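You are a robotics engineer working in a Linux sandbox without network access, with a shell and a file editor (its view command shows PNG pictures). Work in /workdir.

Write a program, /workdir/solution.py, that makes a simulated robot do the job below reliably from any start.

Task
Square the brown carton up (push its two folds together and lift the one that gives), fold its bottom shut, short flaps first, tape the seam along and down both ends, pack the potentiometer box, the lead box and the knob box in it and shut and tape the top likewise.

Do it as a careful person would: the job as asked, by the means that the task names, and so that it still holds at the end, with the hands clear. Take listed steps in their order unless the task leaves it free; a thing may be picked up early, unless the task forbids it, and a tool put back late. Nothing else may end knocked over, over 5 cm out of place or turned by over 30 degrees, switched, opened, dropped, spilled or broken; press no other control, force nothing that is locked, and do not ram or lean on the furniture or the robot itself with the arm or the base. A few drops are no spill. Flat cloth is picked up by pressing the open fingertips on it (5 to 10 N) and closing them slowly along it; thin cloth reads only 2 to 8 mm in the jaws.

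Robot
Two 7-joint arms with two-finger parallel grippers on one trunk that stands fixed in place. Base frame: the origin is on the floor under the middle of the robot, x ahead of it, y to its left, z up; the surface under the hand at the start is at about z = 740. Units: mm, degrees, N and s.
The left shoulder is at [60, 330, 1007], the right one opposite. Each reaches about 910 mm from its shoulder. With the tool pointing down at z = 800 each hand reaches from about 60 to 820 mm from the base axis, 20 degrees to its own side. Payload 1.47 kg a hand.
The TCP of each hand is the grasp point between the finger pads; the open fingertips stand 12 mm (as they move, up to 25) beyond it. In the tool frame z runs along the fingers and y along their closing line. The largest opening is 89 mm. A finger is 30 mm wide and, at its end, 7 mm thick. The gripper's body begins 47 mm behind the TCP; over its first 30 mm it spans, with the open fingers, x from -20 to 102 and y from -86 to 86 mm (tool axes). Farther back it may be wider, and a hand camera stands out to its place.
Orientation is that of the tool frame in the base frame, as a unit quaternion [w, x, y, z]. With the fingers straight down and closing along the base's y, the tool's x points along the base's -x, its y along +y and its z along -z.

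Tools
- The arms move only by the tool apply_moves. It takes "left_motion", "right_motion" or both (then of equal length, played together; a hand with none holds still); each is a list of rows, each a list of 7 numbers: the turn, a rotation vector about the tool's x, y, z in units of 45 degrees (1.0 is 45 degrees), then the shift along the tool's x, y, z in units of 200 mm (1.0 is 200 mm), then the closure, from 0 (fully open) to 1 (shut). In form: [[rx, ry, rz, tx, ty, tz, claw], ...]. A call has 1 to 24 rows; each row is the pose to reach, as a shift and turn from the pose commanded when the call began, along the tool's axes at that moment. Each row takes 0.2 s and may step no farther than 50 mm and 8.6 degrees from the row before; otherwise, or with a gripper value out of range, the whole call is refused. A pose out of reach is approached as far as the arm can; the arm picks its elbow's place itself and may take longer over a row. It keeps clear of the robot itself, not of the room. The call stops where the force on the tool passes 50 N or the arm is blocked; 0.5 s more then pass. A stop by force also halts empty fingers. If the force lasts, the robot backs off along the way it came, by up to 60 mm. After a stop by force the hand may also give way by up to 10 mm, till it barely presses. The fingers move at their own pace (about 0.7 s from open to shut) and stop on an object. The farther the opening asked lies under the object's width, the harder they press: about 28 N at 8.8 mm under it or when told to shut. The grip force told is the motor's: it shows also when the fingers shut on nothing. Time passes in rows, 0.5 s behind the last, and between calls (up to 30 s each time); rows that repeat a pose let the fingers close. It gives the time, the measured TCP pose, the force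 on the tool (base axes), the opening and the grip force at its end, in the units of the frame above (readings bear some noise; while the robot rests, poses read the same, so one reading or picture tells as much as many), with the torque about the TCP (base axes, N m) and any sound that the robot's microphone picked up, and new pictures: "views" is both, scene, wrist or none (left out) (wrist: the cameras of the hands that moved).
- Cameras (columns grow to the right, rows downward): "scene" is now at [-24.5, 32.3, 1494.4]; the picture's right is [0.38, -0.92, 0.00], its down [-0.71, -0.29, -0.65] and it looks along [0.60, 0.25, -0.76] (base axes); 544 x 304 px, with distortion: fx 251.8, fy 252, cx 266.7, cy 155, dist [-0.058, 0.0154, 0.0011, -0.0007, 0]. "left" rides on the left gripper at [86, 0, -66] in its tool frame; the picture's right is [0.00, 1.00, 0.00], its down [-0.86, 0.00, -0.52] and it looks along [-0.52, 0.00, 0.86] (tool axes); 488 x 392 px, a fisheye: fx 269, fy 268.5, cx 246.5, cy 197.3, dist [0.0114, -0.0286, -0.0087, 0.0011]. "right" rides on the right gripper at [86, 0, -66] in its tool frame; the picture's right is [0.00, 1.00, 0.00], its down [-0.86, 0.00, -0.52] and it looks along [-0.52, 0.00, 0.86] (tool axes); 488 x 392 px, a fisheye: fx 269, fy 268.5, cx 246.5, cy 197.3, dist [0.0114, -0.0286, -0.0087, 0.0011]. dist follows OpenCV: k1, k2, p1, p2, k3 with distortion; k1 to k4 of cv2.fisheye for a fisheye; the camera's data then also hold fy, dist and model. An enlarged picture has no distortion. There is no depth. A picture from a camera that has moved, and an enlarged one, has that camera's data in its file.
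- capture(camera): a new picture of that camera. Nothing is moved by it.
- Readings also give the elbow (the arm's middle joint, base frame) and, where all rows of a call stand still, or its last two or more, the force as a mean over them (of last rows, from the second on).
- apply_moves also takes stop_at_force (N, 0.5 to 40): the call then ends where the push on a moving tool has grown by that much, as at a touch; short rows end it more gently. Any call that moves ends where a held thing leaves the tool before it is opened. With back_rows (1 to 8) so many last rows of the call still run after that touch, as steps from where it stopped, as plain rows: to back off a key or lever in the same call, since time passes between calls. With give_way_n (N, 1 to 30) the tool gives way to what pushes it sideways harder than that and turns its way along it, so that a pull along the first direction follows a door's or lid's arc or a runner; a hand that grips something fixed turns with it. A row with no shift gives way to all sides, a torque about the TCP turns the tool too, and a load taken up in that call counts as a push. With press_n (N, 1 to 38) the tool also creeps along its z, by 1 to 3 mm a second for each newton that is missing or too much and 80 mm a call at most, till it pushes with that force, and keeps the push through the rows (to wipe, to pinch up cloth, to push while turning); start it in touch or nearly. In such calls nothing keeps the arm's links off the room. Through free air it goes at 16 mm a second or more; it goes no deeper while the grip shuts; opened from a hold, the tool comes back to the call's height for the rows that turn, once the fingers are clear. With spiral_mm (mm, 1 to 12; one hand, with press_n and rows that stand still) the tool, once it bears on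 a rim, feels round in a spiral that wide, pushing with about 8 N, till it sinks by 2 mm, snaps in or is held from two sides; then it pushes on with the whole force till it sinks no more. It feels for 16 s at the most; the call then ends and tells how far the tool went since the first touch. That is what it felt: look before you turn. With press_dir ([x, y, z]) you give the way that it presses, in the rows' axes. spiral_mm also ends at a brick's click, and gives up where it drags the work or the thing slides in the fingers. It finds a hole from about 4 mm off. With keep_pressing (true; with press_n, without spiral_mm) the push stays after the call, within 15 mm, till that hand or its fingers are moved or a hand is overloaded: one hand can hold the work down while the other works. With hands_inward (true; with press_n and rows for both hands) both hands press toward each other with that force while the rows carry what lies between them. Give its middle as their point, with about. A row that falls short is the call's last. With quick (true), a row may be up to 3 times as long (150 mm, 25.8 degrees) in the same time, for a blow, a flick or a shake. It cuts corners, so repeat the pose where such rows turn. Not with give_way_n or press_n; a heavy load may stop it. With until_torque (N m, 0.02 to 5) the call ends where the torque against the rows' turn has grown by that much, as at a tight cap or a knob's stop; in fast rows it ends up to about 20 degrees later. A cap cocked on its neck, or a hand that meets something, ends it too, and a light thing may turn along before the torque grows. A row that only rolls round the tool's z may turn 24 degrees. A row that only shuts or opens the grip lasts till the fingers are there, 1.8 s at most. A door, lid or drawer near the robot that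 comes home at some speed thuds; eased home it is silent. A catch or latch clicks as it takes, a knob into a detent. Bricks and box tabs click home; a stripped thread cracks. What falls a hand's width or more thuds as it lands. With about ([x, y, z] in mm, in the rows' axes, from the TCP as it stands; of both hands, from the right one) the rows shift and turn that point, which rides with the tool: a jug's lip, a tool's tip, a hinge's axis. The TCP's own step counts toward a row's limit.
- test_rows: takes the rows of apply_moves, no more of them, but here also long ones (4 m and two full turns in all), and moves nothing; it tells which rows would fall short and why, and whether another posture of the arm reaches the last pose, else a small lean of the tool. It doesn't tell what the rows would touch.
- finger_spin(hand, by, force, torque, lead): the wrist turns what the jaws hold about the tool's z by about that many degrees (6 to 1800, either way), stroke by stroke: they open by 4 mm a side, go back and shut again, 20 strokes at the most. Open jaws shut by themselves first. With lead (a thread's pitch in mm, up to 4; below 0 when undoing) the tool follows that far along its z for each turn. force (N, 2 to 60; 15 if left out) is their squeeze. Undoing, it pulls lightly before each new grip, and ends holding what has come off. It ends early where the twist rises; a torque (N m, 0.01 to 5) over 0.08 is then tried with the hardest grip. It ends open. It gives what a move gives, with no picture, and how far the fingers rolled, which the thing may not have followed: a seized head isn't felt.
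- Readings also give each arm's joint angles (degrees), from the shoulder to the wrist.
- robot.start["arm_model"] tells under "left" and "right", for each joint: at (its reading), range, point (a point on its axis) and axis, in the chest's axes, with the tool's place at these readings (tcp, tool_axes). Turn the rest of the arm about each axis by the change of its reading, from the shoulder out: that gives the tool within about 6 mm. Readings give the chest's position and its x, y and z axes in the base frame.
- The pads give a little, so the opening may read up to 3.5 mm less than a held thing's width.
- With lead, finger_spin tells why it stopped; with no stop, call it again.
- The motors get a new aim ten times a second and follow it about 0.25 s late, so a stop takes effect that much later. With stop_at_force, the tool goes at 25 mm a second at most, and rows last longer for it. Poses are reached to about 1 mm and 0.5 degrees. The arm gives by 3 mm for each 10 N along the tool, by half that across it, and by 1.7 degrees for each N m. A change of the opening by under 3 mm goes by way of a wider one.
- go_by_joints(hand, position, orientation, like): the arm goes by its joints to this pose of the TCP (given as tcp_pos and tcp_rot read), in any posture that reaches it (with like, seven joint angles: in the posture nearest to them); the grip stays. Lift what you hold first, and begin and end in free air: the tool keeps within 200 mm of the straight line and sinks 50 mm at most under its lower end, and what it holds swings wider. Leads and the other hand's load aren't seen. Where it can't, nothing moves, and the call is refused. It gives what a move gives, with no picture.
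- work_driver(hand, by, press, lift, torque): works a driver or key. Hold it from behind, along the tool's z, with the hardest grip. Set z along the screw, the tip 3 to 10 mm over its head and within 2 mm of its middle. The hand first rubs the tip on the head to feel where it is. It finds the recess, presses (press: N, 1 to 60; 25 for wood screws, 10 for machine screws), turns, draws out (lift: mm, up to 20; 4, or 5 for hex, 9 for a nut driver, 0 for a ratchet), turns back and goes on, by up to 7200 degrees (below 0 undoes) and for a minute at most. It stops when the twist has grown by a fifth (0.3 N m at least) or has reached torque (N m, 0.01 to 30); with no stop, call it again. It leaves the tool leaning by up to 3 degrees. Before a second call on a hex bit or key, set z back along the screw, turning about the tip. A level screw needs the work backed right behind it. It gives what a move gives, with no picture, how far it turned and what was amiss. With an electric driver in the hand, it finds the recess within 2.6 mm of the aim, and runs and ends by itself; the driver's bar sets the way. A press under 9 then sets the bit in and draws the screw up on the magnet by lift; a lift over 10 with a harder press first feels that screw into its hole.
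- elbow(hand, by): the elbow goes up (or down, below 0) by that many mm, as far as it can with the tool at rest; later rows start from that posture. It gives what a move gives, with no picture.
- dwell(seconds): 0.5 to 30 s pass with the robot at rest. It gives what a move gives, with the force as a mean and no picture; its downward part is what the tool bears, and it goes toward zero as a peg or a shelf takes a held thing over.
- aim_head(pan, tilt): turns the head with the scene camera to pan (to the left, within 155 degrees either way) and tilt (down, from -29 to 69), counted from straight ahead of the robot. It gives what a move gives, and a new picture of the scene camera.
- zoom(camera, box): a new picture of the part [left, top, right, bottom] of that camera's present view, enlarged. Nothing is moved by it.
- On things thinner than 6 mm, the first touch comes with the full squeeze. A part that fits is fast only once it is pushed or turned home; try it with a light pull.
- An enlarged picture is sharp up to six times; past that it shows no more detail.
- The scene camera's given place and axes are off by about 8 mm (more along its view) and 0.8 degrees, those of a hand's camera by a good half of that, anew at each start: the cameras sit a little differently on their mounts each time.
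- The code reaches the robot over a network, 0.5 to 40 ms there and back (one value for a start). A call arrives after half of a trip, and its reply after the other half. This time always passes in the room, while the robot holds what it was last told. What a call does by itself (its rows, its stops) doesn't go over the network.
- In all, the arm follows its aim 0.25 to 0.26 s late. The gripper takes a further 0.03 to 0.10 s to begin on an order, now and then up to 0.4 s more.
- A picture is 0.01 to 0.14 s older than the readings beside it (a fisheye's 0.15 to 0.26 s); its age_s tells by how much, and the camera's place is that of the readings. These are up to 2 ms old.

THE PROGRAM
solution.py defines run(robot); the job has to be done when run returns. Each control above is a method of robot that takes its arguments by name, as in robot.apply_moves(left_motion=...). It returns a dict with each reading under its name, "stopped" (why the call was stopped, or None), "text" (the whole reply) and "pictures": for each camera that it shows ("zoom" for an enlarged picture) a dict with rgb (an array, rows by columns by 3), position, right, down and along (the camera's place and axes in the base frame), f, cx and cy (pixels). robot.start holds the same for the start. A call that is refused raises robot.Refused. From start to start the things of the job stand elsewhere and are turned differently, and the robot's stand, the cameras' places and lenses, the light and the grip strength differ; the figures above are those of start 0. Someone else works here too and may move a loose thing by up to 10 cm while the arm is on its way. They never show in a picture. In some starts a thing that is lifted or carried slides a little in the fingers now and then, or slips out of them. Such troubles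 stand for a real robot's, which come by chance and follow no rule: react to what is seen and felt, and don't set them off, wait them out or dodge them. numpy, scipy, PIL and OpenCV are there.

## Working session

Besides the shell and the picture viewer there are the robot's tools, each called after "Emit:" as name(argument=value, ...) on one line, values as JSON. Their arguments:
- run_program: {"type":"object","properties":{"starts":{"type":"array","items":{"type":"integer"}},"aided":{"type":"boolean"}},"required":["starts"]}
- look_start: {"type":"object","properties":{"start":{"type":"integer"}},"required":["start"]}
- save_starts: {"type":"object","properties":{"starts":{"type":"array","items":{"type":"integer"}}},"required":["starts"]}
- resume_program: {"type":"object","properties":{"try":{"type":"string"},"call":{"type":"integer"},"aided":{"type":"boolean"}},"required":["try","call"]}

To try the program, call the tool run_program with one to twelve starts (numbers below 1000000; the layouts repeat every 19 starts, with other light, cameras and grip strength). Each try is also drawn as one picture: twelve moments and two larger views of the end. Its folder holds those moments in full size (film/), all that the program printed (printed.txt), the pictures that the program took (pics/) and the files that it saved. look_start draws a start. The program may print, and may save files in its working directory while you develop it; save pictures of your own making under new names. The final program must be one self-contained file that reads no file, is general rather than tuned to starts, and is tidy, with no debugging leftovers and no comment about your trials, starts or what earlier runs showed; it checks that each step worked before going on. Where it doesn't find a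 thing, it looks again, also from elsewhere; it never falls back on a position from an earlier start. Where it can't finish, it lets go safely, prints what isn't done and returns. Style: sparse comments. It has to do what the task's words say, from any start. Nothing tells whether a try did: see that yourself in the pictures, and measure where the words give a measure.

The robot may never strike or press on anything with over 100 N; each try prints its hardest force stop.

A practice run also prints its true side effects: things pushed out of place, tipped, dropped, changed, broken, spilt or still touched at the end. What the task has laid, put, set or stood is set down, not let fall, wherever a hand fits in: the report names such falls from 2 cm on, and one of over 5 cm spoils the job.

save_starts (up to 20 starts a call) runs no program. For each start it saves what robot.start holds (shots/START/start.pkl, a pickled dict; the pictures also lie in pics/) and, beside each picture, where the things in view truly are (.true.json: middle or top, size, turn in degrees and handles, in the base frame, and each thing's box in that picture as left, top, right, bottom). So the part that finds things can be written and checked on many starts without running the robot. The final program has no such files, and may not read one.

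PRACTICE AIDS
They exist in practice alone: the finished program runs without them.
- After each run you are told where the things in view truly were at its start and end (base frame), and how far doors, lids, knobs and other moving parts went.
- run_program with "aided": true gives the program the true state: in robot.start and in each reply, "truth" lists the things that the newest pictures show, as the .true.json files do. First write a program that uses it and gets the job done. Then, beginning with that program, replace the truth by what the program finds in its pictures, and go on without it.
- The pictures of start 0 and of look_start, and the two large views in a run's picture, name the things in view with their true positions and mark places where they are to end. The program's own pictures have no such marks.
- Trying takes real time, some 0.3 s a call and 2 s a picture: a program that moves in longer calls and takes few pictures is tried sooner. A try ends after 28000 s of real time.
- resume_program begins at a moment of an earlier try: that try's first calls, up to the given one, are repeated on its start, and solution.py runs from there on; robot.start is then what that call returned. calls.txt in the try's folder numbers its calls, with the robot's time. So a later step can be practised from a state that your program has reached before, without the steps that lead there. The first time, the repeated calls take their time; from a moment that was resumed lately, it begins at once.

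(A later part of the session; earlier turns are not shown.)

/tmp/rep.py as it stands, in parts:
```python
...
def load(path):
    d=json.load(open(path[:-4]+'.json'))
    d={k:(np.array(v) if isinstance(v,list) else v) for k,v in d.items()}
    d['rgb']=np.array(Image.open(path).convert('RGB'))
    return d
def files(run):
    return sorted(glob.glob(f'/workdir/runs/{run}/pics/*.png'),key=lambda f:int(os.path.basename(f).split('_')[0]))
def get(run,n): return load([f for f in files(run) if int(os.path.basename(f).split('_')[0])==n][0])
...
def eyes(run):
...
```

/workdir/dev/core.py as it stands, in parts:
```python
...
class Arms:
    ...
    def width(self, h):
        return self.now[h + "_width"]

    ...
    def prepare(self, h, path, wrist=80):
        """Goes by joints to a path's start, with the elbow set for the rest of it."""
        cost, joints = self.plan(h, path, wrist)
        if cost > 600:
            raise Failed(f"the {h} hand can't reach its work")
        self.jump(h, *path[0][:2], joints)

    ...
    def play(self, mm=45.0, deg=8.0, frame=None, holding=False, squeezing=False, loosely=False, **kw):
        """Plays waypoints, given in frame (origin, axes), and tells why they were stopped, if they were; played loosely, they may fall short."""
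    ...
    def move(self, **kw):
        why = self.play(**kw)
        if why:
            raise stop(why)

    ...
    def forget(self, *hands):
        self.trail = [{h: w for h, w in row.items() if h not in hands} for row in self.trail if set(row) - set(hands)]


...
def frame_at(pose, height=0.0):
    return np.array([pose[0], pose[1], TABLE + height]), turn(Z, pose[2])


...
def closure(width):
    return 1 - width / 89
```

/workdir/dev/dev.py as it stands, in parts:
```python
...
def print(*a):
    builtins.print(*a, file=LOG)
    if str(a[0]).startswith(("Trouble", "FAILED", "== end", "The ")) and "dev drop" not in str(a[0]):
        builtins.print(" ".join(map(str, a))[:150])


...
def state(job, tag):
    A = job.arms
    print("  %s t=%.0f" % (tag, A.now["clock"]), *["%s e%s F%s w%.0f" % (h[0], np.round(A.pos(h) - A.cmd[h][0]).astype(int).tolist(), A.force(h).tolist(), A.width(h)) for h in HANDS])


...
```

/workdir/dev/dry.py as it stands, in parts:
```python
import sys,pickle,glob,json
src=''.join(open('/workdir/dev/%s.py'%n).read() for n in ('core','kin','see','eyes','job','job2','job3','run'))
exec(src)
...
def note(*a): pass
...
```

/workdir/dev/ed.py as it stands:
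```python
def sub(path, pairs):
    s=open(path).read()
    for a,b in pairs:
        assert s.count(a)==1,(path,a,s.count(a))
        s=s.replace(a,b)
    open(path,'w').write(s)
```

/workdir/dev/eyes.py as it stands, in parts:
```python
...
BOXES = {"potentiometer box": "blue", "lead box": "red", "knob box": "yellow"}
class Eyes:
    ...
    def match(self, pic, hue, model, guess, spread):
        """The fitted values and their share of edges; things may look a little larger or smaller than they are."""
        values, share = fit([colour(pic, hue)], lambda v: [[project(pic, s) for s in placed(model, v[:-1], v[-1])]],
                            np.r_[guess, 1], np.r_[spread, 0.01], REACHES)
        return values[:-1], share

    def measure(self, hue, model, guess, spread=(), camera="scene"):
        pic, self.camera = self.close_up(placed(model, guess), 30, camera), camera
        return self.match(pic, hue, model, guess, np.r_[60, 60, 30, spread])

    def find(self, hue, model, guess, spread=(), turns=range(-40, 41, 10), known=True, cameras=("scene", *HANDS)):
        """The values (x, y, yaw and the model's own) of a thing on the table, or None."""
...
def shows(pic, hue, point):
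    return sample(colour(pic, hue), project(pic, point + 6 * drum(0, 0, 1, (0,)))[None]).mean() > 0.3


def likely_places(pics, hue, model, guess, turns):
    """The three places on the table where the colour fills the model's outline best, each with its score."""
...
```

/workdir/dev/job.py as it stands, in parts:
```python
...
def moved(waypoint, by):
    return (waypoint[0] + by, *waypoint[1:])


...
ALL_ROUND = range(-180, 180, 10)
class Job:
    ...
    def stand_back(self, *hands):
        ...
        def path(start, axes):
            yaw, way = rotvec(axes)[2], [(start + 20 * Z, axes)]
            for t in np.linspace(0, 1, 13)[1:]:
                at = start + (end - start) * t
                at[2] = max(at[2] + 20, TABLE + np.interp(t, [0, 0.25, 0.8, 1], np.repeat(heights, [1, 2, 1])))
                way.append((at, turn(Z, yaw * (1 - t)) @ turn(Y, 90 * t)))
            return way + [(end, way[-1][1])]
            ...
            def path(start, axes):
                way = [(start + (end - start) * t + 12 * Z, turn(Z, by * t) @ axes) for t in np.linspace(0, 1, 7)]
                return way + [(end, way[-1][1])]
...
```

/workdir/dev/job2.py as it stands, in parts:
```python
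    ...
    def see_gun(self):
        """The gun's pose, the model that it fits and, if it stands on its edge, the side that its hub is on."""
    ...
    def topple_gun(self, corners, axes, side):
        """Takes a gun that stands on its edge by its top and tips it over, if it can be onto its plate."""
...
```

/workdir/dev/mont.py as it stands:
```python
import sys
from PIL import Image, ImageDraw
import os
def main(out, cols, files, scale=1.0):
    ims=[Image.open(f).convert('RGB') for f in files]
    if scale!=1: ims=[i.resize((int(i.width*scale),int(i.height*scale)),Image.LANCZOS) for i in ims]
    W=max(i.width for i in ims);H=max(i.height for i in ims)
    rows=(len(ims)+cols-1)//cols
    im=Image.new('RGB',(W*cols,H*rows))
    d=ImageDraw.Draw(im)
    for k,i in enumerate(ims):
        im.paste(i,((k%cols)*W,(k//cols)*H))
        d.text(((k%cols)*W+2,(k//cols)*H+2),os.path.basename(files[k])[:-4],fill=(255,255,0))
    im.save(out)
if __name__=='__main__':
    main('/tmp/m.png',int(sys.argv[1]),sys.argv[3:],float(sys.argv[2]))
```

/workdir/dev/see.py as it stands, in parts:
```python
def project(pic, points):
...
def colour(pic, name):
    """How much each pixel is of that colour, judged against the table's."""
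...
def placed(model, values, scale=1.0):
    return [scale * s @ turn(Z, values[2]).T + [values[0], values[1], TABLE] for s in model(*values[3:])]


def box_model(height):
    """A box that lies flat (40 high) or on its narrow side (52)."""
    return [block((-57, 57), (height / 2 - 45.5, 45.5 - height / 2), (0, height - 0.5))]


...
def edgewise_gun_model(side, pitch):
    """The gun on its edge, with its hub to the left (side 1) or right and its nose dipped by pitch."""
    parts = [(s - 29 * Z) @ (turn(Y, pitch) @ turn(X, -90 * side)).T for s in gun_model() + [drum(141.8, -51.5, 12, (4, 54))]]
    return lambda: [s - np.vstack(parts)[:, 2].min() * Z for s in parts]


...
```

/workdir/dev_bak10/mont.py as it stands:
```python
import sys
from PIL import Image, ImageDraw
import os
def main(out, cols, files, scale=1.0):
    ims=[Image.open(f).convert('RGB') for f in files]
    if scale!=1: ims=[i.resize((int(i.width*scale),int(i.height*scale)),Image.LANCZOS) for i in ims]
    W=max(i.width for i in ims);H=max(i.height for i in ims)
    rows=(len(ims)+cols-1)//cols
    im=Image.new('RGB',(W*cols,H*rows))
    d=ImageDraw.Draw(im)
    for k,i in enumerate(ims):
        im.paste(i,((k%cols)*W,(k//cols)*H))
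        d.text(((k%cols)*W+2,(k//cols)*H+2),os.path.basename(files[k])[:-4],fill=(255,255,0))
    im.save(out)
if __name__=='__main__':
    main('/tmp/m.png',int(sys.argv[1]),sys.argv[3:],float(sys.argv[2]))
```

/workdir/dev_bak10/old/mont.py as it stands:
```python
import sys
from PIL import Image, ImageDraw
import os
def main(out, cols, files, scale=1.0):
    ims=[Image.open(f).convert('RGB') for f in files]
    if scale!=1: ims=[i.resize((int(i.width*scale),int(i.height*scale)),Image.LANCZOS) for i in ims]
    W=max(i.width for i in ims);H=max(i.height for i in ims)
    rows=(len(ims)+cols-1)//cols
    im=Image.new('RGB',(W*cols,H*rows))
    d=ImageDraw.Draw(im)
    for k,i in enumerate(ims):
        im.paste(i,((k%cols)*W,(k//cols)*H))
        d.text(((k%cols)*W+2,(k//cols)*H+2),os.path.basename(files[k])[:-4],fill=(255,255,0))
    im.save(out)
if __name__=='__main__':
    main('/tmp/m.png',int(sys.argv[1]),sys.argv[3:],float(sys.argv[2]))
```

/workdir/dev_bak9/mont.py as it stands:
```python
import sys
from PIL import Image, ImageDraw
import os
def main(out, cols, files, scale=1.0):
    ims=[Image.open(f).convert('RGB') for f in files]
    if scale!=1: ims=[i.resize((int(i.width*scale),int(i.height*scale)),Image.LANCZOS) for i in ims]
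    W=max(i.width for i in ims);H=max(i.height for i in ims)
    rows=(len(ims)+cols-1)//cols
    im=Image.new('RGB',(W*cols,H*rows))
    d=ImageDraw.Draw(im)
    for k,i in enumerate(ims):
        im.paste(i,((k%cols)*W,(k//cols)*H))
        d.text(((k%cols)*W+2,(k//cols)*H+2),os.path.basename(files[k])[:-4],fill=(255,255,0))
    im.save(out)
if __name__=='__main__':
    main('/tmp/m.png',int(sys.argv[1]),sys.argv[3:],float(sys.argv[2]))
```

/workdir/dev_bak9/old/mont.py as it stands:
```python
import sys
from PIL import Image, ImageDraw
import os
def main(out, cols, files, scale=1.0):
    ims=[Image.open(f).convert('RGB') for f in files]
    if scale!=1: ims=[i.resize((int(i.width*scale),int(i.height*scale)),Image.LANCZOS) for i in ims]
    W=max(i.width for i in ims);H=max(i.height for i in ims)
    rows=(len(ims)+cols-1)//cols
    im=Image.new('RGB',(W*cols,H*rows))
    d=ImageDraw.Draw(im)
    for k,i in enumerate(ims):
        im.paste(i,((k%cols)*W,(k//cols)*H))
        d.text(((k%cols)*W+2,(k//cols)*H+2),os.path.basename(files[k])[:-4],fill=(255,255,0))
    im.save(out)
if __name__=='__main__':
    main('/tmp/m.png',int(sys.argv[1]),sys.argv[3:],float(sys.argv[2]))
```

```bash
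cd /workdir; P=runs/088_start5034/pics; python3 dev/mont.py 3 0.9 $P/194_zoom.png $P/205_zoom.png $P/206_scene.png $P/207_right.png $P/210_zoom.png $P/211_zoom.png
```

```text
(no output)
```

View /tmp/m.png

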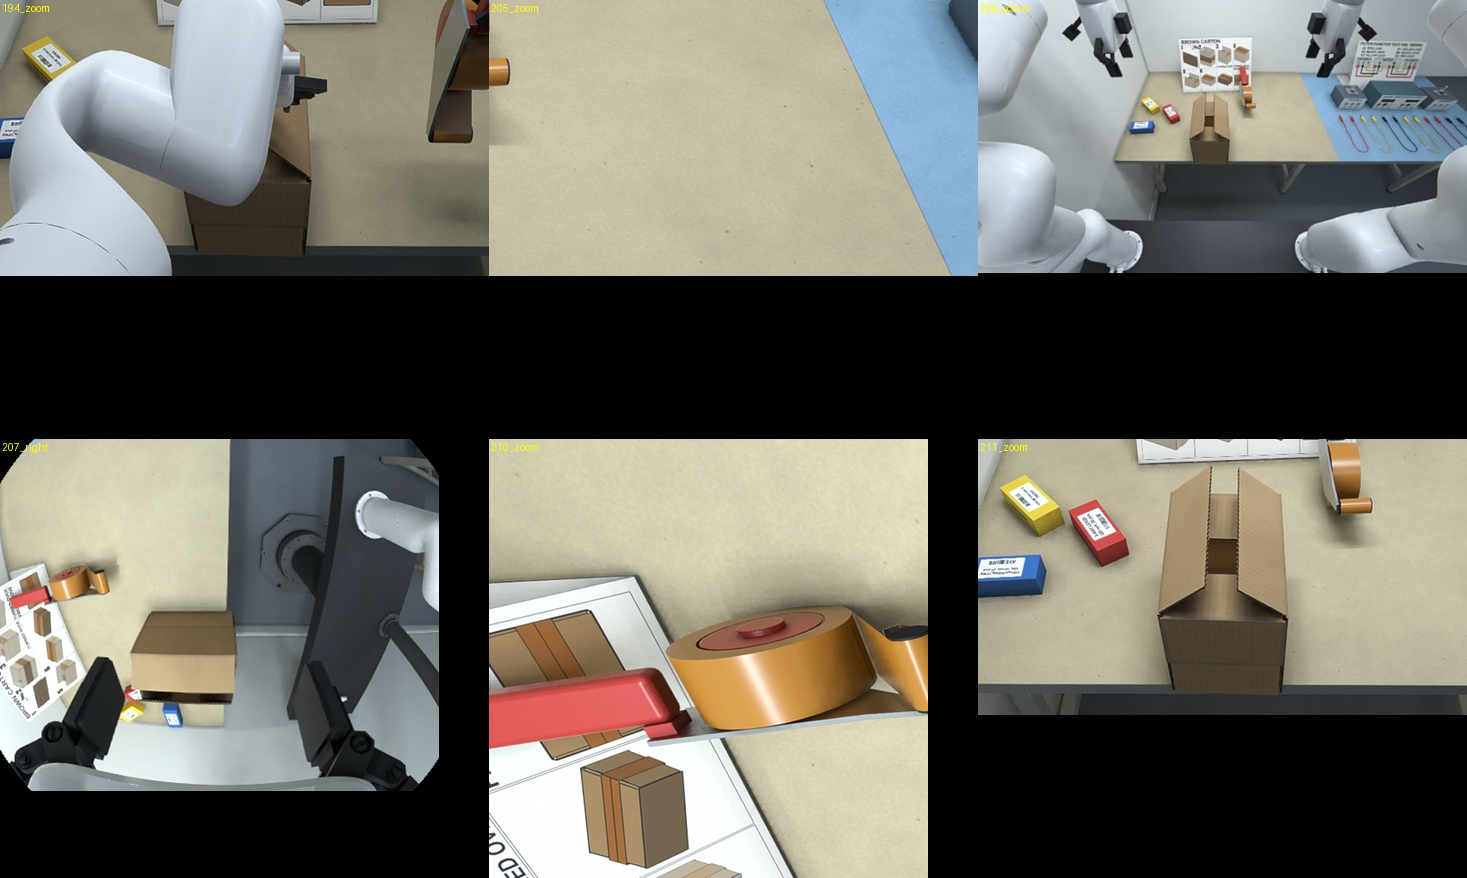

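```bash
cd /workdir && cat > /tmp/r2.py <<'EOF'
exec(open('/tmp/rep.py').read())
from multiprocessing import Pool
def one(run):
    out=[]
    try: E=eyes(run)
    except Exception as e: return [f'{run} ERR {e}']
    fs=files(run); n=0
    for f,g in zip(fs[20:],fs[21:]):
        if 'zoom' in f or 'zoom' not in g or 'right' in f: continue
        cam='scene' if 'scene' in f else 'left'
        j=json.load(open(g[:-4]+'.json')); jw=json.load(open(f[:-4]+'.json'))
        if abs(j['position'][0]-jw['position'][0])>1 or j['position'][2]<1200 or j['f']<1000: continue
        W=E.prepare(cam,load(f)); Zm=E.prepare(cam,load(g)); size=np.array(Zm['rgb'].shape[1::-1])
        for hue in ('blue','red','yellow'):
            if colour(Zm,hue).mean()<0.01: continue
            for start,sc in likely_places([W],hue,box_model,np.array([500.,300,0,46]),range(-90,90,10)):
                uv=project(Zm,np.vstack(placed(box_model,start))); mid=(uv.min(0)+uv.max(0))/2
                if np.abs(mid-size/2).max()>14: continue
                v,s=E.match(Zm,hue,box_model,start,np.r_[60,60,30,5])
                r=[E.match(Zm,hue,lambda: box_model(hh),start[:3],np.r_[60,60,30]) for hh in (40,52)]
                out.append(f'{run} {os.path.basename(g)} {cam} {hue} {v[0]:.0f} {v[1]:.0f} {v[3]:.1f} {s:.2f} {r[0][1]:.2f} {r[1][1]:.2f} {np.abs(r[0][0]-v[:3]).max():.1f}'); n+=1
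        if n>14: break
    return out
runs=[os.path.basename(d) for p in sys.argv[1:] for d in sorted(glob.glob(f'/workdir/runs/{p}_start*'))]
with Pool(os.cpu_count()) as p:
    for o in p.imap(one,runs): print('\n'.join(o),flush=True)
EOF
nproc; export OMP_NUM_THREADS=1 OPENBLAS_NUM_THREADS=1; time python3 /tmp/r2.py 088 084 077 069 > /tmp/boxes.txt; wc -l /tmp/boxes.txt; python3 - <<'EOF'
rows=[l.split() for l in open('/tmp/boxes.txt') if len(l.split())==11]
import numpy as np
S={'blue':.45,'red':.6,'yellow':.5}
for cam in ('scene','left'):
    r=[x for x in rows if x[2]==cam and not x[0].startswith('069')]
    a=np.array([[float(v) for v in x[6:10]] for x in r]); sure=np.array([S[x[3]] for x in r])
    print(cam,len(r),'old accepted',(a[:,1]>sure).sum(),'of these as 52:',((a[:,1]>sure)&(a[:,0]>=46)).sum(),'| new accepted',(a[:,2:].max(1)>sure).sum(),'as 52:',((a[:,2:].max(1)>sure)&(a[:,3]>a[:,2])).sum())
for x in rows:
    if float(x[9])>float(x[8])-0.1 and float(x[9])>0.4: print(*x)
print([l for l in open('/tmp/boxes.txt') if 'ERR' in l])
EOF
```

```text
2
364 /tmp/boxes.txt
scene 219 old accepted 160 of these as 52: 0 | new accepted 170 as 52: 0
left 14 old accepted 5 of these as 52: 3 | new accepted 5 as 52: 0
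088_start425 329_zoom.png scene red 490 302 43.5 0.92 0.92 0.87 1.3
088_start425 367_zoom.png scene red 490 302 43.6 0.92 0.92 0.91 1.3
088_start432 363_zoom.png scene yellow 604 442 43.0 0.88 0.89 0.88 1.3
088_start432 395_zoom.png scene yellow 605 442 42.7 0.88 0.89 0.88 1.2
088_start432 427_zoom.png scene yellow 605 442 42.9 0.89 0.89 0.88 1.3
088_start433 347_zoom.png scene yellow 672 249 40.5 0.45 0.45 0.42 0.2
088_start433 361_zoom.png left blue 436 245 46.0 0.88 0.48 0.47 1.4
088_start433 423_zoom.png scene yellow 672 249 40.5 0.45 0.45 0.42 0.2
084_start5004 332_zoom.png scene red 502 297 43.7 0.91 0.91 0.89 1.4
084_start5004 370_zoom.png scene red 503 297 43.4 0.91 0.91 0.91 1.3
084_start5042 375_zoom.png scene red 502 299 44.1 0.91 0.91 0.86 1.5
084_start5042 413_zoom.png scene red 502 299 44.1 0.91 0.91 0.82 1.5
077_start413 375_zoom.png scene yellow 612 440 42.1 0.90 0.90 0.85 1.0
077_start413 407_zoom.png scene yellow 612 440 41.5 0.90 0.90 0.89 0.7
069_start7 333_zoom.png scene red 501 296 44.2 0.91 0.91 0.90 1.5
069_start7 364_zoom.png scene red 501 296 44.2 0.91 0.91 0.90 1.5
069_start7 370_zoom.png scene blue 352 320 39.5 0.91 0.48 0.42 0.5
069_start7 403_zoom.png scene red 501 296 44.2 0.91 0.91 0.90 1.6
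['077_start414 ERR list index out of range\n']
real	1m11.393s
user	2m13.642s
sys	0m1.363s
```

```bash
cd /workdir && grep " left " /tmp/boxes.txt; echo; python3 - <<'EOF'
rows=[l.split() for l in open('/tmp/boxes.txt') if len(l.split())==11]
S={'blue':.45,'red':.6,'yellow':.5}
print('old ok, 40 weak')
for x in rows:
    if x[2]=='scene' and float(x[7])>S[x[3]] and float(x[8])<S[x[3]]+0.1: print(*x)
print('rejected by both')
n=0
for x in rows:
    if x[2]=='scene' and float(x[7])<=S[x[3]] and float(x[8])<=S[x[3]] and n<25: print(*x); n+=1
EOF
```

```text
088_start427 360_zoom.png left blue 473 212 40.7 0.66 0.64 0.41 0.2
088_start433 337_zoom.png left red 432 -440 46.3 0.23 0.20 0.00 7.2
088_start433 361_zoom.png left blue 436 245 46.0 0.88 0.48 0.47 1.4
088_start433 393_zoom.png left blue 433 240 46.8 0.83 0.48 0.35 1.5
088_start433 413_zoom.png left red 436 -454 46.9 0.08 0.20 0.00 17.0
088_start433 415_zoom.png left red 432 -441 46.2 0.20 0.19 0.00 6.8
088_start433 430_zoom.png left yellow 671 253 40.0 0.90 0.90 0.29 0.0
088_start433 435_zoom.png left blue 433 238 47.0 0.83 0.48 0.39 1.5
084_start5074 448_zoom.png left red 459 -387 46.2 0.06 0.33 0.17 16.3
084_start5074 452_zoom.png left red 603 -342 45.3 0.09 0.11 0.01 7.0
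084_start5074 498_zoom.png left red 467 -370 46.0 0.33 0.33 0.30 6.1
077_start419 334_zoom.png left red 473 -392 46.3 0.34 0.34 0.33 6.3
077_start419 385_zoom.png left red 473 -392 46.0 0.31 0.32 0.33 6.2
077_start419 389_zoom.png left red 611 -365 45.4 0.08 0.13 0.01 9.2
069_start5 375_zoom.png left red 545 -395 45.9 0.13 0.13 0.00 11.2

old ok, 40 weak
077_start415 328_zoom.png scene red 489 241 40.8 0.67 0.66 0.36 0.4
077_start415 355_zoom.png scene red 489 241 40.9 0.67 0.66 0.36 0.4
077_start415 393_zoom.png scene red 489 241 40.9 0.67 0.68 0.41 0.3
069_start7 370_zoom.png scene blue 352 320 39.5 0.91 0.48 0.42 0.5
069_start9 349_zoom.png scene yellow 719 243 40.3 0.55 0.56 0.34 0.2
069_start9 373_zoom.png scene yellow 719 243 40.3 0.55 0.56 0.35 0.2
069_start9 405_zoom.png scene yellow 719 243 40.2 0.55 0.56 0.35 0.1
069_start9 438_zoom.png scene yellow 718 243 40.3 0.55 0.55 0.32 0.2
069_start9 466_zoom.png scene yellow 719 243 40.3 0.55 0.53 0.32 0.2
069_start9 524_zoom.png scene yellow 714 237 40.3 0.57 0.58 0.29 0.2
rejected by both
088_start414 328_zoom.png scene red 457 -456 45.8 0.11 0.18 0.00 15.8
088_start414 367_zoom.png scene red 457 -455 46.1 0.11 0.18 0.00 15.7
088_start424 328_zoom.png scene red 402 -471 45.4 0.08 0.15 0.07 34.1
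088_start424 357_zoom.png scene red 402 -471 45.3 0.08 0.17 0.08 34.3
088_start424 380_zoom.png scene red 402 -471 45.4 0.08 0.16 0.07 34.1
088_start424 402_zoom.png scene red 402 -471 45.4 0.08 0.16 0.07 34.1
088_start424 425_zoom.png scene red 402 -470 45.5 0.08 0.16 0.07 34.2
088_start424 448_zoom.png scene red 402 -470 45.8 0.08 0.16 0.07 33.8
088_start427 347_zoom.png scene red 532 -388 44.1 0.19 0.19 0.05 1.7
088_start427 354_zoom.png scene blue 458 214 44.9 0.22 0.22 0.15 1.8
088_start427 371_zoom.png scene red 532 -388 43.7 0.19 0.18 0.09 1.7
088_start427 410_zoom.png scene red 532 -388 44.0 0.18 0.19 0.09 1.8
088_start428 329_zoom.png scene yellow 716 232 45.6 0.14 0.42 0.09 19.1
088_start428 365_zoom.png scene yellow 725 234 46.8 0.06 0.15 0.07 6.0
088_start428 402_zoom.png scene yellow 726 235 46.8 0.06 0.12 0.07 5.9
088_start430 343_zoom.png scene red 490 -381 46.1 0.15 0.17 0.14 29.1
088_start430 383_zoom.png scene red 490 -381 46.1 0.14 0.17 0.14 29.0
088_start431 356_zoom.png scene red 346 -434 46.1 0.16 0.23 0.15 31.9
088_start431 395_zoom.png scene red 346 -434 46.0 0.16 0.23 0.13 31.9
088_start433 331_zoom.png scene red 441 -457 44.5 0.10 0.13 0.00 2.7
088_start433 347_zoom.png scene yellow 672 249 40.5 0.45 0.45 0.42 0.2
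088_start433 375_zoom.png scene red 441 -457 44.4 0.10 0.13 0.00 2.1
088_start433 407_zoom.png scene red 441 -457 44.3 0.10 0.13 0.00 2.4
088_start433 423_zoom.png scene yellow 672 249 40.5 0.45 0.45 0.42 0.2
084_start5012 324_zoom.png scene red 456 -459 46.1 0.10 0.18 0.00 15.4
```

```bash
cd /workdir && grep -n "def see_box" -A9 dev/job3.py; grep -n "def grip_box" -A30 dev/job3.py; grep -n "def tidy_gun" -A30 dev/job*.py | cut -c1-170; grep -n "def topple_gun" -A16 dev/job*.py| cut -c1-170; cat dev/dev.py; cat dev/x.py | head -60; cat dev/dbg.py | head -60
```

```text
56:    def see_box(self, name):
57-        """The pose and the height of a box that lies on the table, or None."""
58-        E, hue = self.eyes, BOXES[name]
59-        values = E.find(hue, box_model, (500, 300, 0, 46), [5], turns=range(-90, 90, 10), known=False)
60-        if values is None:
61-            return None
62-        note(self, name, values)
63-        height = 40 if values[3] < 46 else 52
64-        return E.measure(hue, lambda: box_model(height), values[:3], camera=E.camera)[0], height
65-
97:    def grip_box(self, name):
98-        """Grips a box, and gives its height and the way round that it goes into the carton."""
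99-        A, hue, names = self.arms, BOXES[name], list(BOXES)
100-        for _ in range(6):
101-            others = [seen[0] for seen in map(self.see_box, names[names.index(name) + 1:]) if seen]
102-            seen = self.see_box(name)
103-            box, height = seen or self.see_odd_box(name)
104-            best = seen and self.box_way(box, height, others)
105-            if not best:
106-                self.pull_box(name, box, height, others)
107-                continue
108-            _, way, yaw = best
109-            above, grip = way[:2]
110-            A.prepare("left", from_above(way))
111-            A.move(left=[(*above, closure(80))])
112-            A.hover(left=[moved(grip, 60 * Z)], stop_at_force=15)
113-            A.move(left=[moved(grip, 36 * Z)], mm=12)
114-            if self.unmoved(hue, lambda: box_model(height), box, ("left", "scene")):
115-                A.move(left=[grip], mm=5, stop_at_force=8)
116-                A.move(left=[(*grip, 1.0)] * 2)
117-                state(self, "gripped")
118-                if abs(A.width("left") + height - 91) < 4:
119-                    self.box = grip
120-                    return height, yaw
121-                A.move(left=[(*grip, closure(80))] * 2)
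122-            A.move(left=[above])
123-            self.stand_back()
124-        raise Failed(f"the {name} can't be gripped")
125-
126-    def put_box(self):
127-        """Sets the held box back where it was taken from."""
dev/job2.py:90:    def tidy_gun(self):
dev/job2.py-91-        """Gives the gun's pose once it lies in its place, hub up."""
dev/job2.py-92-        for _ in range(10):
dev/job2.py-93-            self.stand_back()
dev/job2.py-94-            gun, model, side = self.see_gun()
dev/job2.py-95-            if model is gun_model:
dev/job2.py-96-                moved_by_others = not self.astray and not alike(gun, self.gun, 25)
dev/job2.py-97-                if moved_by_others and self.arms.plan("right", self.gun_way(gun), -50)[0] < 120:
dev/job2.py-98-                    self.gun = gun
dev/job2.py-99-                if alike(gun, self.gun, 25):
dev/job2.py-100-                    self.astray = False
dev/job2.py-101-                    return gun
dev/job2.py-102-            self.astray = True
dev/job2.py-103-            self.see_standing()
dev/job2.py-104-            if side:
dev/job2.py-105-                self.topple_gun(np.vstack(placed(model, gun)), frame_at(gun)[1], side)
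dev/job2.py-106-            elif model is upset_gun_model and alike(gun, self.clearing, 30):
dev/job2.py-107-                self.right_gun(gun)
dev/job2.py-108-            else:
dev/job2.py-109-                b, goal = (-17, self.gun) if model is gun_model else (17, self.clearing)
dev/job2.py-110-                try:
dev/job2.py-111-                    self.drag_gun(gun, b, goal)
dev/job2.py-112-                except Failed:
dev/job2.py-113-                    where(self)
dev/job2.py-114-                    self.withdraw()
dev/job2.py-115-                    self.pull_gun(framed(frame_at(gun), ([35.5, 0, 58],))[0])
dev/job2.py-116-        raise Failed("the tape gun isn't back in its place")
dev/job2.py-117-
dev/job2.py-118-    def stances(self, point, along):
dev/job2.py-119-        """Hands and tool axes for closing across a direction at a point, the upright ones first."""
dev/job2.py-120-        away = unit(point - frame_at(self.carton, point[2] - TABLE)[0])
dev/job2.py:167:    def topple_gun(self, corners, axes, side):
dev/job2.py-168-        """Takes a gun that stands on its edge by its top and tips it over, if it can be onto its plate."""
dev/job2.py-169-        top = corners[corners[:, 2] > corners[:, 2].max() - 20].mean(0)
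dev/job2.py-170-
dev/job2.py-171-        def tipping(R, hub):
dev/job2.py-172-            grip, edge = on_tips(top - 25 * Z, R, 89), np.r_[top[:2], TABLE] - 27 * hub
dev/job2.py-173-            way = [framed((edge, turn(np.cross(hub, Z), a)), moved(grip, -edge)) for a in range(0, 46, 9)]
dev/job2.py-174-            return way + [drawn_back(way[-1], 60), (way[-1][0] + 160 * Z, R)]
dev/job2.py-175-        h, way = self.take_hold("tape gun", ((h, tipping(R, s * axes[:, 1])) for s in (side, -side) for h, R in self.stances(top, axes[:, 0])))
dev/job2.py-176-        self.arms.play(**{h: way[:-2]}, stop_at_force=15)
dev/job2.py-177-        self.arms.forget(h)
dev/job2.py-178-        self.arms.move(**{h: [(None, None, 0.0)] * 3 + way[-2:]}, mm=10)
dev/job2.py-179-
dev/job2.py-180-    def drag_gun(self, gun, b, goal):
dev/job2.py-181-        """Slides the gun by its handle, which lies at b, out from the carton and towards a pose, as far as a hand can follow."""
dev/job2.py-182-        A, (origin, axes), yaw = self.arms, frame_at(gun), gun[2] + wrapped(goal[2] - gun[2])
dev/job2.py-183-        leftmost = origin[1] + (block((-153, 155), (-62, 62), (0,)) @ axes[1]).max()


import builtins
LOG = open("log.txt", "w", buffering=1)


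def print(*a):
    builtins.print(*a, file=LOG)
    if str(a[0]).startswith(("Trouble", "FAILED", "== end", "The ")) and "dev drop" not in str(a[0]):
        builtins.print(" ".join(map(str, a))[:150])


def note_tape(job, pic, frame, line, contrast):
    print("tape at", line[0], "min %.2f med %.2f share %.2f" % (contrast.min(), np.median(contrast), np.mean(contrast > 0.15)))
    im = pic["rgb"].copy()
    for y in (-42, -8, 8, 42):
        for u, v in project(pic, (line[::4] + y * Y) @ frame[1].T + frame[0]):
            cv2.circle(im, (int(u), int(v)), 0, (0, 255, 0))
    cv2.imwrite("tape_%03d_%d.png" % (job.count[0], line[0][0]), im[..., ::-1])


def note(job, tag, values):
    T = truth(job.arms) if job.arms.now.get("truth") else {}
    s = ""
    if "carton" in tag and "brown carton" in T and "brown carton back wall" in T:
        a, b = (np.array(T[n]["centre"]) for n in ("brown carton", "brown carton back wall"))
        s = " true %s front %s yaw %s" % ((a + b) / 2, a[:2], T["brown carton"]["yaw"])
    if "carton" in tag:
        s += "".join(" %s=%.0f" % ("".join(w[0] for w in n.split()[2:]), t["now"]) for n, t in sorted(T.items()) if "now" in t and (t["now"] or "wall" in n))
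    for n in T:
        if "carton" not in tag and tag in n:
            s = " true %s %s %s" % (T[n]["centre"], T[n].get("yaw"), T[n].get("handles", ""))
    print("%s %s%s [%.2f]" % (tag, np.round(values, 1).tolist(), s, getattr(job.eyes, "share", 0)))


def state(job, tag):
    A = job.arms
    print("  %s t=%.0f" % (tag, A.now["clock"]), *["%s e%s F%s w%.0f" % (h[0], np.round(A.pos(h) - A.cmd[h][0]).astype(int).tolist(), A.force(h).tolist(), A.width(h)) for h in HANDS])


def where(job):
    import traceback
    print("    at", " ".join("%s:%d" % (f.name, f.lineno) for f in traceback.extract_tb(__import__("sys").exc_info()[2])[1:]), "call", job.count[0]); state(job, "trouble")
    if job.carton is not None:
        F = frame_at(job.carton)
        print("    hands in carton's frame", *[np.round(F[1].T @ (job.arms.pos(h) - F[0])) for h in HANDS])
    for c in ("scene", *HANDS):
        cv2.imwrite("trouble_%03d_%s.png" % (job.count[0], c), job.arms.call("capture", camera=c)["pictures"][c]["rgb"][..., ::-1])


def peep(job, c):
    cv2.imwrite("peep_%03d_%s.png" % (job.count[0], c), job.arms.call("capture", camera=c)["pictures"][c]["rgb"][..., ::-1])


def dev_run(robot, stages, saved=None):
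    import pickle, base64, zlib, traceback
    job = Job(robot)
    job.count = count = [0]
    call = job.arms.call
    def counted(name, **kw):
        count[0] += 1
        return call(name, **kw)
    job.arms.call = counted
    match = job.eyes.match
    def matched(pic, hue, model, *a, **kw):
        v, share = match(pic, hue, model, *a, **kw); job.eyes.share = share
        cv2.imwrite("fit_%03d.png" % count[0], overlay(pic, placed(model, v))[..., ::-1])
        return v, share
    job.eyes.match = matched
    if saved:
        d = pickle.loads(zlib.decompress(base64.b64decode(saved)))
        count[0] = d["count"]
        job.__dict__.update(d["job"]); job.eyes.__dict__.update(d["eyes"]); job.arms.__dict__.update(d["arms"])
    def save(name):
        whole = {"scene": {**{k: v for k, v in job.eyes.whole["scene"].items() if k != "tint"}, "rgb": np.zeros_like(job.eyes.whole["scene"]["rgb"])}} if job.eyes.whole else {}
        d = dict(count=count[0], job={k: v for k, v in job.__dict__.items() if k not in ("arms", "eyes", "save", "count", "grip_gun", "grip_box")},
                 eyes=dict(error=job.eyes.error, table=job.eyes.table, whole=whole), arms=dict(cmd=job.arms.cmd, claw=job.arms.claw))
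        open("state_%s.txt" % name, "w").write(base64.b64encode(zlib.compress(pickle.dumps(d))).decode())
        print("== %s: call %d t=%.0f" % (name, count[0], job.arms.now["clock"]))
    job.save = save
    try:
        for stage in stages:
            save("%d_%s" % (stages.index(stage) + 4 * (stage == "seal()" and job.middle < 100), re.sub(r"\W+|attempt|job", "", stage)))
            eval(stage if re.search(r"\(job[,)]", stage) else "job." + stage, globals(), dict(job=job))
        save("end")
    except Exception:
        print('FAILED', [l.strip() for l in traceback.format_exc().split('\n') if ', in ' in l][-4:], traceback.format_exc().strip().split('\n')[-1][:300])
        state(job, "failed"); print(job.arms.joints("left"), job.arms.joints("right"))
        job.arms.call("capture", camera="scene")


def overlay(pic, solids, im=None, col=(0, 255, 0)):
    im = (pic['rgb'] if im is None else im).copy()
    sh = [project(pic, s) for s in solids]; i, j, t, n = outline(sh); c = np.vstack(sh)
    for p in (1 - t) * c[i] + t * c[j]:
        if inside(pic, p, 2): im[int(round(p[1])), int(round(p[0]))] = col
    return im


def truth(A):
    t = A.now.get("truth")
    if isinstance(t, dict):
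        t = t.get("things", t)
    return {x["name"]: x for x in t}


def snap(job):
    if job.arms.now.get("truth") is not None:
        job.arms.call("capture", camera="scene")
        note(job, "    carton", [])


def note_grip(job, pic, solids, values, share, held):
    cv2.imwrite("grip_%04d.png" % job.arms.now["clock"], overlay(pic, solids)[..., ::-1])
    s = ""
    g = truth(job.arms).get("red tape gun") if job.arms.now.get("truth") else None
    if g:
        o, G = framed(job.arms.pose("right"), held)[:2]
        s = "centre err %s handle %s" % (np.round(G.T @ (np.array(g["centre"]) - o) - [0, 0, 29], 1), np.round(G.T @ (np.array(g["handles"][0]) - o), 1))
    print("in hand", np.round(values, 1), "%.2f" % share, s)


def note_roll(job, x, z, facing, felt, offset, free):
    A = job.arms
    print("    roll %.0f %.0f felt %.1f off %s F %s L %s %s" % (x, z, felt, np.round(offset[::2], 1), np.round(A.force("right") - free).astype(int), np.round(A.force("left")).astype(int), " ".join(re.findall(r"heard: (.*)", A.now["text"]))[:30]))


def setm(job):
    job.eyes.look(); job.middle, job.flaps = ON_BOTTOM, np.array([0, 0, -41., -39]); job.see_standing()


def packs(job):
    for name, slots in zip(BOXES, ((36,), (-38, 36), (0, 36, -38))):
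        job.attempt(job.pack, name, slots, tries=5)


def lost(job):
    job.astray = True; job.clearing = np.array([max(job.clearing[0], 550), -270, 0.0]); job.arms.sync(); job.eyes.look()
    job.arms.claw = {h: closure(job.arms.width(h)) for h in HANDS}


def drops(job):
    """dev: lets the gun go at random rows of its way out, three times a seal"""
    rng = np.random.default_rng(int(abs(job.gun[0] * 100)) + 1)
    S = dict(left=0, rows=None, middle=None)
    call, grip = job.arms.call, job.grip_gun
    def gripping():
        up = grip()
        if S["middle"] != job.middle:
            S["middle"], S["left"] = job.middle, 3
        if S["left"]:
            S["left"] -= 1; S["rows"] = S["k"] = int(rng.integers(3, 56))
        return up
    def calling(name, **kw):
        if name == "apply_moves" and "right_motion" in kw and S["rows"] is not None:
            if job.held is None:
                S["rows"] = None
            elif len(kw["right_motion"]) >= S["rows"]:
                rows, k = kw["right_motion"][:23], S["rows"]
                rows = rows[:k - 1] + [r[:6] + [closure(32)] for r in (rows + rows[-1:])[k - 1:k + 1]]
                S["rows"] = None
                call(name, **{**kw, "right_motion": rows})
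                job.arms.sync("right")
                call(name, right_motion=[[0] * 6 + [1.0]] * 2); job.arms.claw["right"] = 1.0
                print("DROP row", S["k"], job.arms.pos("right"), job.arms.width("right"))
                raise Slipped("dev drop %d" % S["k"])
            else:
                S["rows"] -= len(kw["right_motion"])
        return call(name, **kw)
    job.arms.call, job.grip_gun = calling, gripping


def droptest(job, n, seed, lo=17, hi=62):
    rng = np.random.default_rng(seed)
    for k in range(n):
        up = job.attempt(job.grip_gun)
        A = job.arms
        A.move(right=up[:1], mm=10)
        rows = A.steps({"right": up[1:]}, 30, 6)["right"]
        i = int(rng.integers(lo, hi)); i = min(i * len(rows) // 56, len(rows))
        A.move(right=rows[:i], mm=31, deg=6.2)
        A.move(right=[(None, None, closure(32))] * 2 + [(None, None, 1.0)] * 2)
        print("DROP row", i, len(rows), A.pos("right"), A.width("right"))
        job.withdraw()
        job.attempt(job.tidy_gun)


def show(A, tag, r=None):
    s = tag + " t=%.1f" % A.now["clock"]
    for h in HANDS:
        p, R = A.pose(h)
        s += " | %s p=%s e=%s/%.1f F=%s w=%.1f" % (h[0], np.round(p, 1).tolist(), np.round(p - A.cmd[h][0], 1).tolist(),
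            np.linalg.norm(rotvec(R.T @ A.cmd[h][1])), A.force(h).tolist(), A.width(h))
    if r is not None and r.get("stopped"):
        s += " STOP " + str(r["stopped"])
    print(s)


def truth(A, *names):
    t = A.now.get("truth")
    if isinstance(t, dict):
        t = t.get("things", t)
    return {x["name"]: x for x in t}


def cam_pose(target, along, dist, xhint):
    """Tool pose whose camera looks along `along` at target from dist."""
    a = unit(along)
    up = unit(np.asarray(xhint, float) - a * np.dot(xhint, a))
    z = 0.856 * a + 0.517 * up
    x = -0.517 * a + 0.856 * up
    R = tool(z, x)
    cam = np.asarray(target, float) - a * dist
    return cam - R @ np.array([86., 0, -66]), R


def zoom_on(A, cam, P, half):
    pic = A.call("capture", camera=cam)["pictures"][cam]
    u, v = project(pic, P)[0]
    H, W = pic["rgb"].shape[:2]
    box = [max(0, u - half), max(0, v - half), min(W, u + half), min(H, v + half)]
    return A.call("zoom", camera=cam, box=[int(b) for b in box])["pictures"]["zoom"]


def by_joints(A, h, p, R, like=None):
    kw = {} if like is None else {"like": [float(v) for v in like]}
    r = A.call("go_by_joints", hand=h, position=[float(v) for v in p], orientation=to_quat(R), **kw)
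    A.cmd[h] = (np.array(p, float), R)
    return r


def extra(r):
    return [l for l in r["text"].split("\n") if not l.startswith(("left_", "right_", "chest", "head", "clock")) and "joints allow" not in l]


def parts(A, tag=""):
    T = truth(A)
    s = tag
    for n, t in sorted(T.items()):
        if "now" in t:
            s += " %s=%.0f" % ("".join(w[0] for w in n.split()[2:]).replace("bb", "Bb").replace("bt", "Bt"), t["now"])
    c = T.get("brown carton")
    if c:
        s += " carton %s yaw %s tilt %s z %s" % (c["centre"], c["yaw"], c["tilt"], c["foot_top_z"])
    print(s)
```

```bash
cd /workdir && cat > /tmp/r3.py <<'EOF'
exec(open('/tmp/rep.py').read())
import time
run='088_start5034'; E=eyes(run); print(E.error)
pics=[E.prepare('scene',get(run,206)),E.prepare('right',get(run,207))]
g0=np.array([600.,-340,0])
for side,pitch in [(1,p) for p in (-21,0,15,30,50)]+[(-1,p) for p in (-7,15,35,55)]:
    model=edgewise_gun_model(side,pitch); t=time.time()
    for sel in ((0,1),(1,),(0,)):
        P=[pics[k] for k in sel]; fits=[]
        for rough,_ in likely_places(P,'gun',model,g0,ALL_ROUND):
            fits+=[(score,pose) for pose,score in likely_places(P,'gun',model,rough,range(-30,31,5)) if any(shows(pic,'red',placed(model,pose)[1].mean(0)) for pic in P)]
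        print(side,pitch,sel,*(max(fits,key=lambda f:f[0]) if fits else ()),end=' | ')
    print(round(time.time()-t,1))
for side,pitch in [(1,-21),(1,0),(1,15),(1,30),(1,50),(-1,-7)]:
    print(side,pitch,[(s.mean(0).round(),s[:,2].min().round(),s[:,2].max().round()) for s in edgewise_gun_model(side,pitch)()])
EOF
python3 /tmp/r3.py; grep -i "leaflet" -A3 shots/5034/pics/*scene.true.json | head -20; python3 -c "
import json,glob
for f in glob.glob('/workdir/shots/5034/pics/*.true.json'):
    for t in json.load(open(f)):
        if 'leaflet' in str(t) or 'gun' in str(t): print(t)
"
```

```text
{'scene': array([-0.18,  0.02, -0.  , -2.18,  6.93, -0.5 ]), 'left': array([0., 0., 0., 0., 0., 0.]), 'right': array([-0.02,  0.11, -0.21,  6.95,  1.62,  1.06])}
1 -21 (0, 1) 0.30440040677785873 [ 845. -145. -160.] | 1 -21 (1,) 0.4942302703857422 [ 865. -140. -165.] | 1 -21 (0,) 0.3214237689971924 [ 870. -150.  180.] | 1.4
1 0 (0, 1) 0.3686172589659691 [ 840. -155. -170.] | 1 0 (1,) 0.5226150155067444 [ 835. -150. -170.] | 1 0 (0,) 0.3087303042411804 [ 810. -165. -175.] | 1.0
1 15 (0, 1) 0.34190477430820465 [ 805. -150. -180.] | 1 15 (1,) 0.4485374391078949 [ 805. -150. -180.] | 1 15 (0,) 0.27467861771583557 [ 855. -150. -180.] | 1.1
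1 30 (0, 1) 0.28567061573266983 [ 800. -155. -185.] | 1 30 (1,) 0.4193110764026642 [ 795. -160. -185.] | 1 30 (0,) 0.25998878479003906 [ 900. -160.   -5.] | 1.1
1 50 (0, 1) 0.28010571002960205 [ 900. -140.   25.] | 1 50 (1,) | 1 50 (0,) 0.34851014614105225 [ 890. -150.    0.] | 1.2
-1 -7 (0, 1) | -1 -7 (1,) | -1 -7 (0,) 0.3160712420940399 [ 700.  260. -150.] | 1.4
-1 15 (0, 1) 0.3275957480072975 [ 785. -160. -175.] | -1 15 (1,) 0.4187048077583313 [ 785. -170. -170.] | -1 15 (0,) 0.2586384117603302 [ 790. -155. -175.] | 1.3
-1 35 (0, 1) 0.21996743232011795 [ 765. -170. -190.] | -1 35 (1,) 0.36522185802459717 [ 775. -180. -175.] | -1 35 (0,) 0.31317904591560364 [ 850. -145.  -10.] | 1.4
-1 55 (0, 1) 0.24107859283685684 [ 835. -170.   20.] | -1 55 (1,) 0.37938034534454346 [ 885. -180.   25.] | -1 55 (0,) 0.30921149253845215 [ 820. -145.  -20.] | 1.1
1 -21 [(array([36.,  1., 53.]), np.float64(0.0), np.float64(106.0)), (array([-89.,  -0.,  33.]), np.float64(0.0), np.float64(66.0)), (array([114.,  -0., 148.]), np.float64(136.0), np.float64(160.0))]
1 0 [(array([36.,  1., 53.]), np.float64(0.0), np.float64(105.0)), (array([-89.,  -0.,  79.]), np.float64(68.0), np.float64(90.0)), (array([142.,  -0., 113.]), np.float64(101.0), np.float64(125.0))]
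1 15 [(array([32.,  1., 53.]), np.float64(0.0), np.float64(106.0)), (array([-82.,  -0., 110.]), np.float64(83.0), np.float64(137.0)), (array([150.,  -0.,  84.]), np.float64(72.0), np.float64(96.0))]
1 30 [(array([26.,  1., 53.]), np.float64(0.0), np.float64(106.0)), (array([-69.,  -0., 138.]), np.float64(97.0), np.float64(179.0)), (array([149.,  -0.,  52.]), np.float64(40.0), np.float64(64.0))]
1 50 [(array([16.,  1., 55.]), np.float64(2.0), np.float64(107.0)), (array([-44.,  -0., 167.]), np.float64(111.0), np.float64(222.0)), (array([131.,  -0.,  12.]), np.float64(0.0), np.float64(24.0))]
-1 -7 [(array([34., -0., 60.]), np.float64(7.0), np.float64(113.0)), (array([-86.,  -0.,  19.]), np.float64(0.0), np.float64(37.0)), (array([147.,  -0.,  12.]), np.float64(0.0), np.float64(24.0))]
```

```bash
cd /workdir && cat dev/ed.py | head -20; python3 - <<'EOF'
import sys; sys.path.insert(0,'/workdir/dev')
from ed import sub
sub('/workdir/dev/job3.py',[('''        E, hue = self.eyes, BOXES[name]
        values = E.find(hue, box_model, (500, 300, 0, 46), [5], turns=range(-90, 90, 10), known=False)
        if values is None:
            return None
        note(self, name, values)
        height = 40 if values[3] < 46 else 52
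        return E.measure(hue, lambda: box_model(height), values[:3], camera=E.camera)[0], height
''','''        for height in (40, 52):
            pose = self.eyes.find(BOXES[name], lambda: box_model(height), (500, 300, 0), turns=range(-90, 90, 10), known=False)
            if pose is not None:
                note(self, name, np.r_[pose, height])
                return pose, height
        return None
'''),
('''                A.move(left=[grip], mm=5, stop_at_force=8)
                A.move(left=[(*grip, 1.0)] * 2)
                state(self, "gripped")
                if abs(A.width("left") + height - 91) < 4:
                    self.box = grip
                    return height, yaw
                A.move(left=[(*grip, closure(80))] * 2)
''','''                # from some sides a flat box looks like one on its narrow side, but the jaws tell them apart
                for tried in (height, 92 - height):
                    at = moved(grip, (tried - height) * Z)
                    A.move(left=[at], mm=5, stop_at_force=8)
                    A.move(left=[(*at, 1.0)] * 2)
                    state(self, "gripped")
                    felt = 91 - A.width("left")
                    if abs(felt - tried) < 4:
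                        self.box = at
                        return tried, yaw
                    A.move(left=[(*at, closure(80))] * 2)
                    if abs(felt + tried - 92) > 4:
                        break
''')])
sub('/workdir/dev/job2.py',[('''        for _ in range(10):
            self.stand_back()
            gun, model, side = self.see_gun()
''','''        misses = 0
        for _ in range(10):
            self.stand_back()
            gun, model, side = self.see_gun()
'''),
('''            if side:
                self.topple_gun(np.vstack(placed(model, gun)), frame_at(gun)[1], side)
''','''            if side:
                # the top of a gun that leans on something is hard to judge, but its roll stands on the table
                parts = placed(model, gun)
                misses += not self.topple_gun(parts[0] if misses % 2 else np.vstack(parts), frame_at(gun)[1], side)
                if misses == 4:
                    break
'''),
('''        """Takes a gun that stands on its edge by its top and tips it over, if it can be onto its plate."""
''','''        """Tips a gun that stands on its edge over by the top of these corners, if it can be onto its plate; tells whether the jaws had it."""
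'''),
('''        self.arms.play(**{h: way[:-2]}, stop_at_force=15)
        self.arms.forget(h)
        self.arms.move(**{h: [(None, None, 0.0)] * 3 + way[-2:]}, mm=10)
''','''        state(self, "toppling")
        gripped = self.arms.width(h) > 15
        self.arms.play(**{h: way[:-2]}, stop_at_force=15)
        self.arms.forget(h)
        self.arms.move(**{h: [(None, None, 0.0)] * 3 + way[-2:]}, mm=10)
        return gripped
''')])
EOF
grep -n "\.camera\b" dev/*.py | grep -v "^dev/old" | cut -c1-160; ls runs/088_start5034/pics | grep png | sort -n | sed -n 12,22p | tr '\n' ' '
```

```text
def sub(path, pairs):
    s=open(path).read()
    for a,b in pairs:
        assert s.count(a)==1,(path,a,s.count(a))
        s=s.replace(a,b)
    open(path,'w').write(s)
dev/eyes.py:12:        self.table, self.whole, self.camera = {}, {}, "scene"
dev/eyes.py:64:        pic, self.camera = self.close_up(placed(model, guess), 30, camera), camera
023_left.png 024_right.png 028_scene.png 029_zoom.png 030_scene.png 031_zoom.png 032_scene.png 033_zoom.png 034_zoom.png 035_scene.png 040_zoom.png 
```

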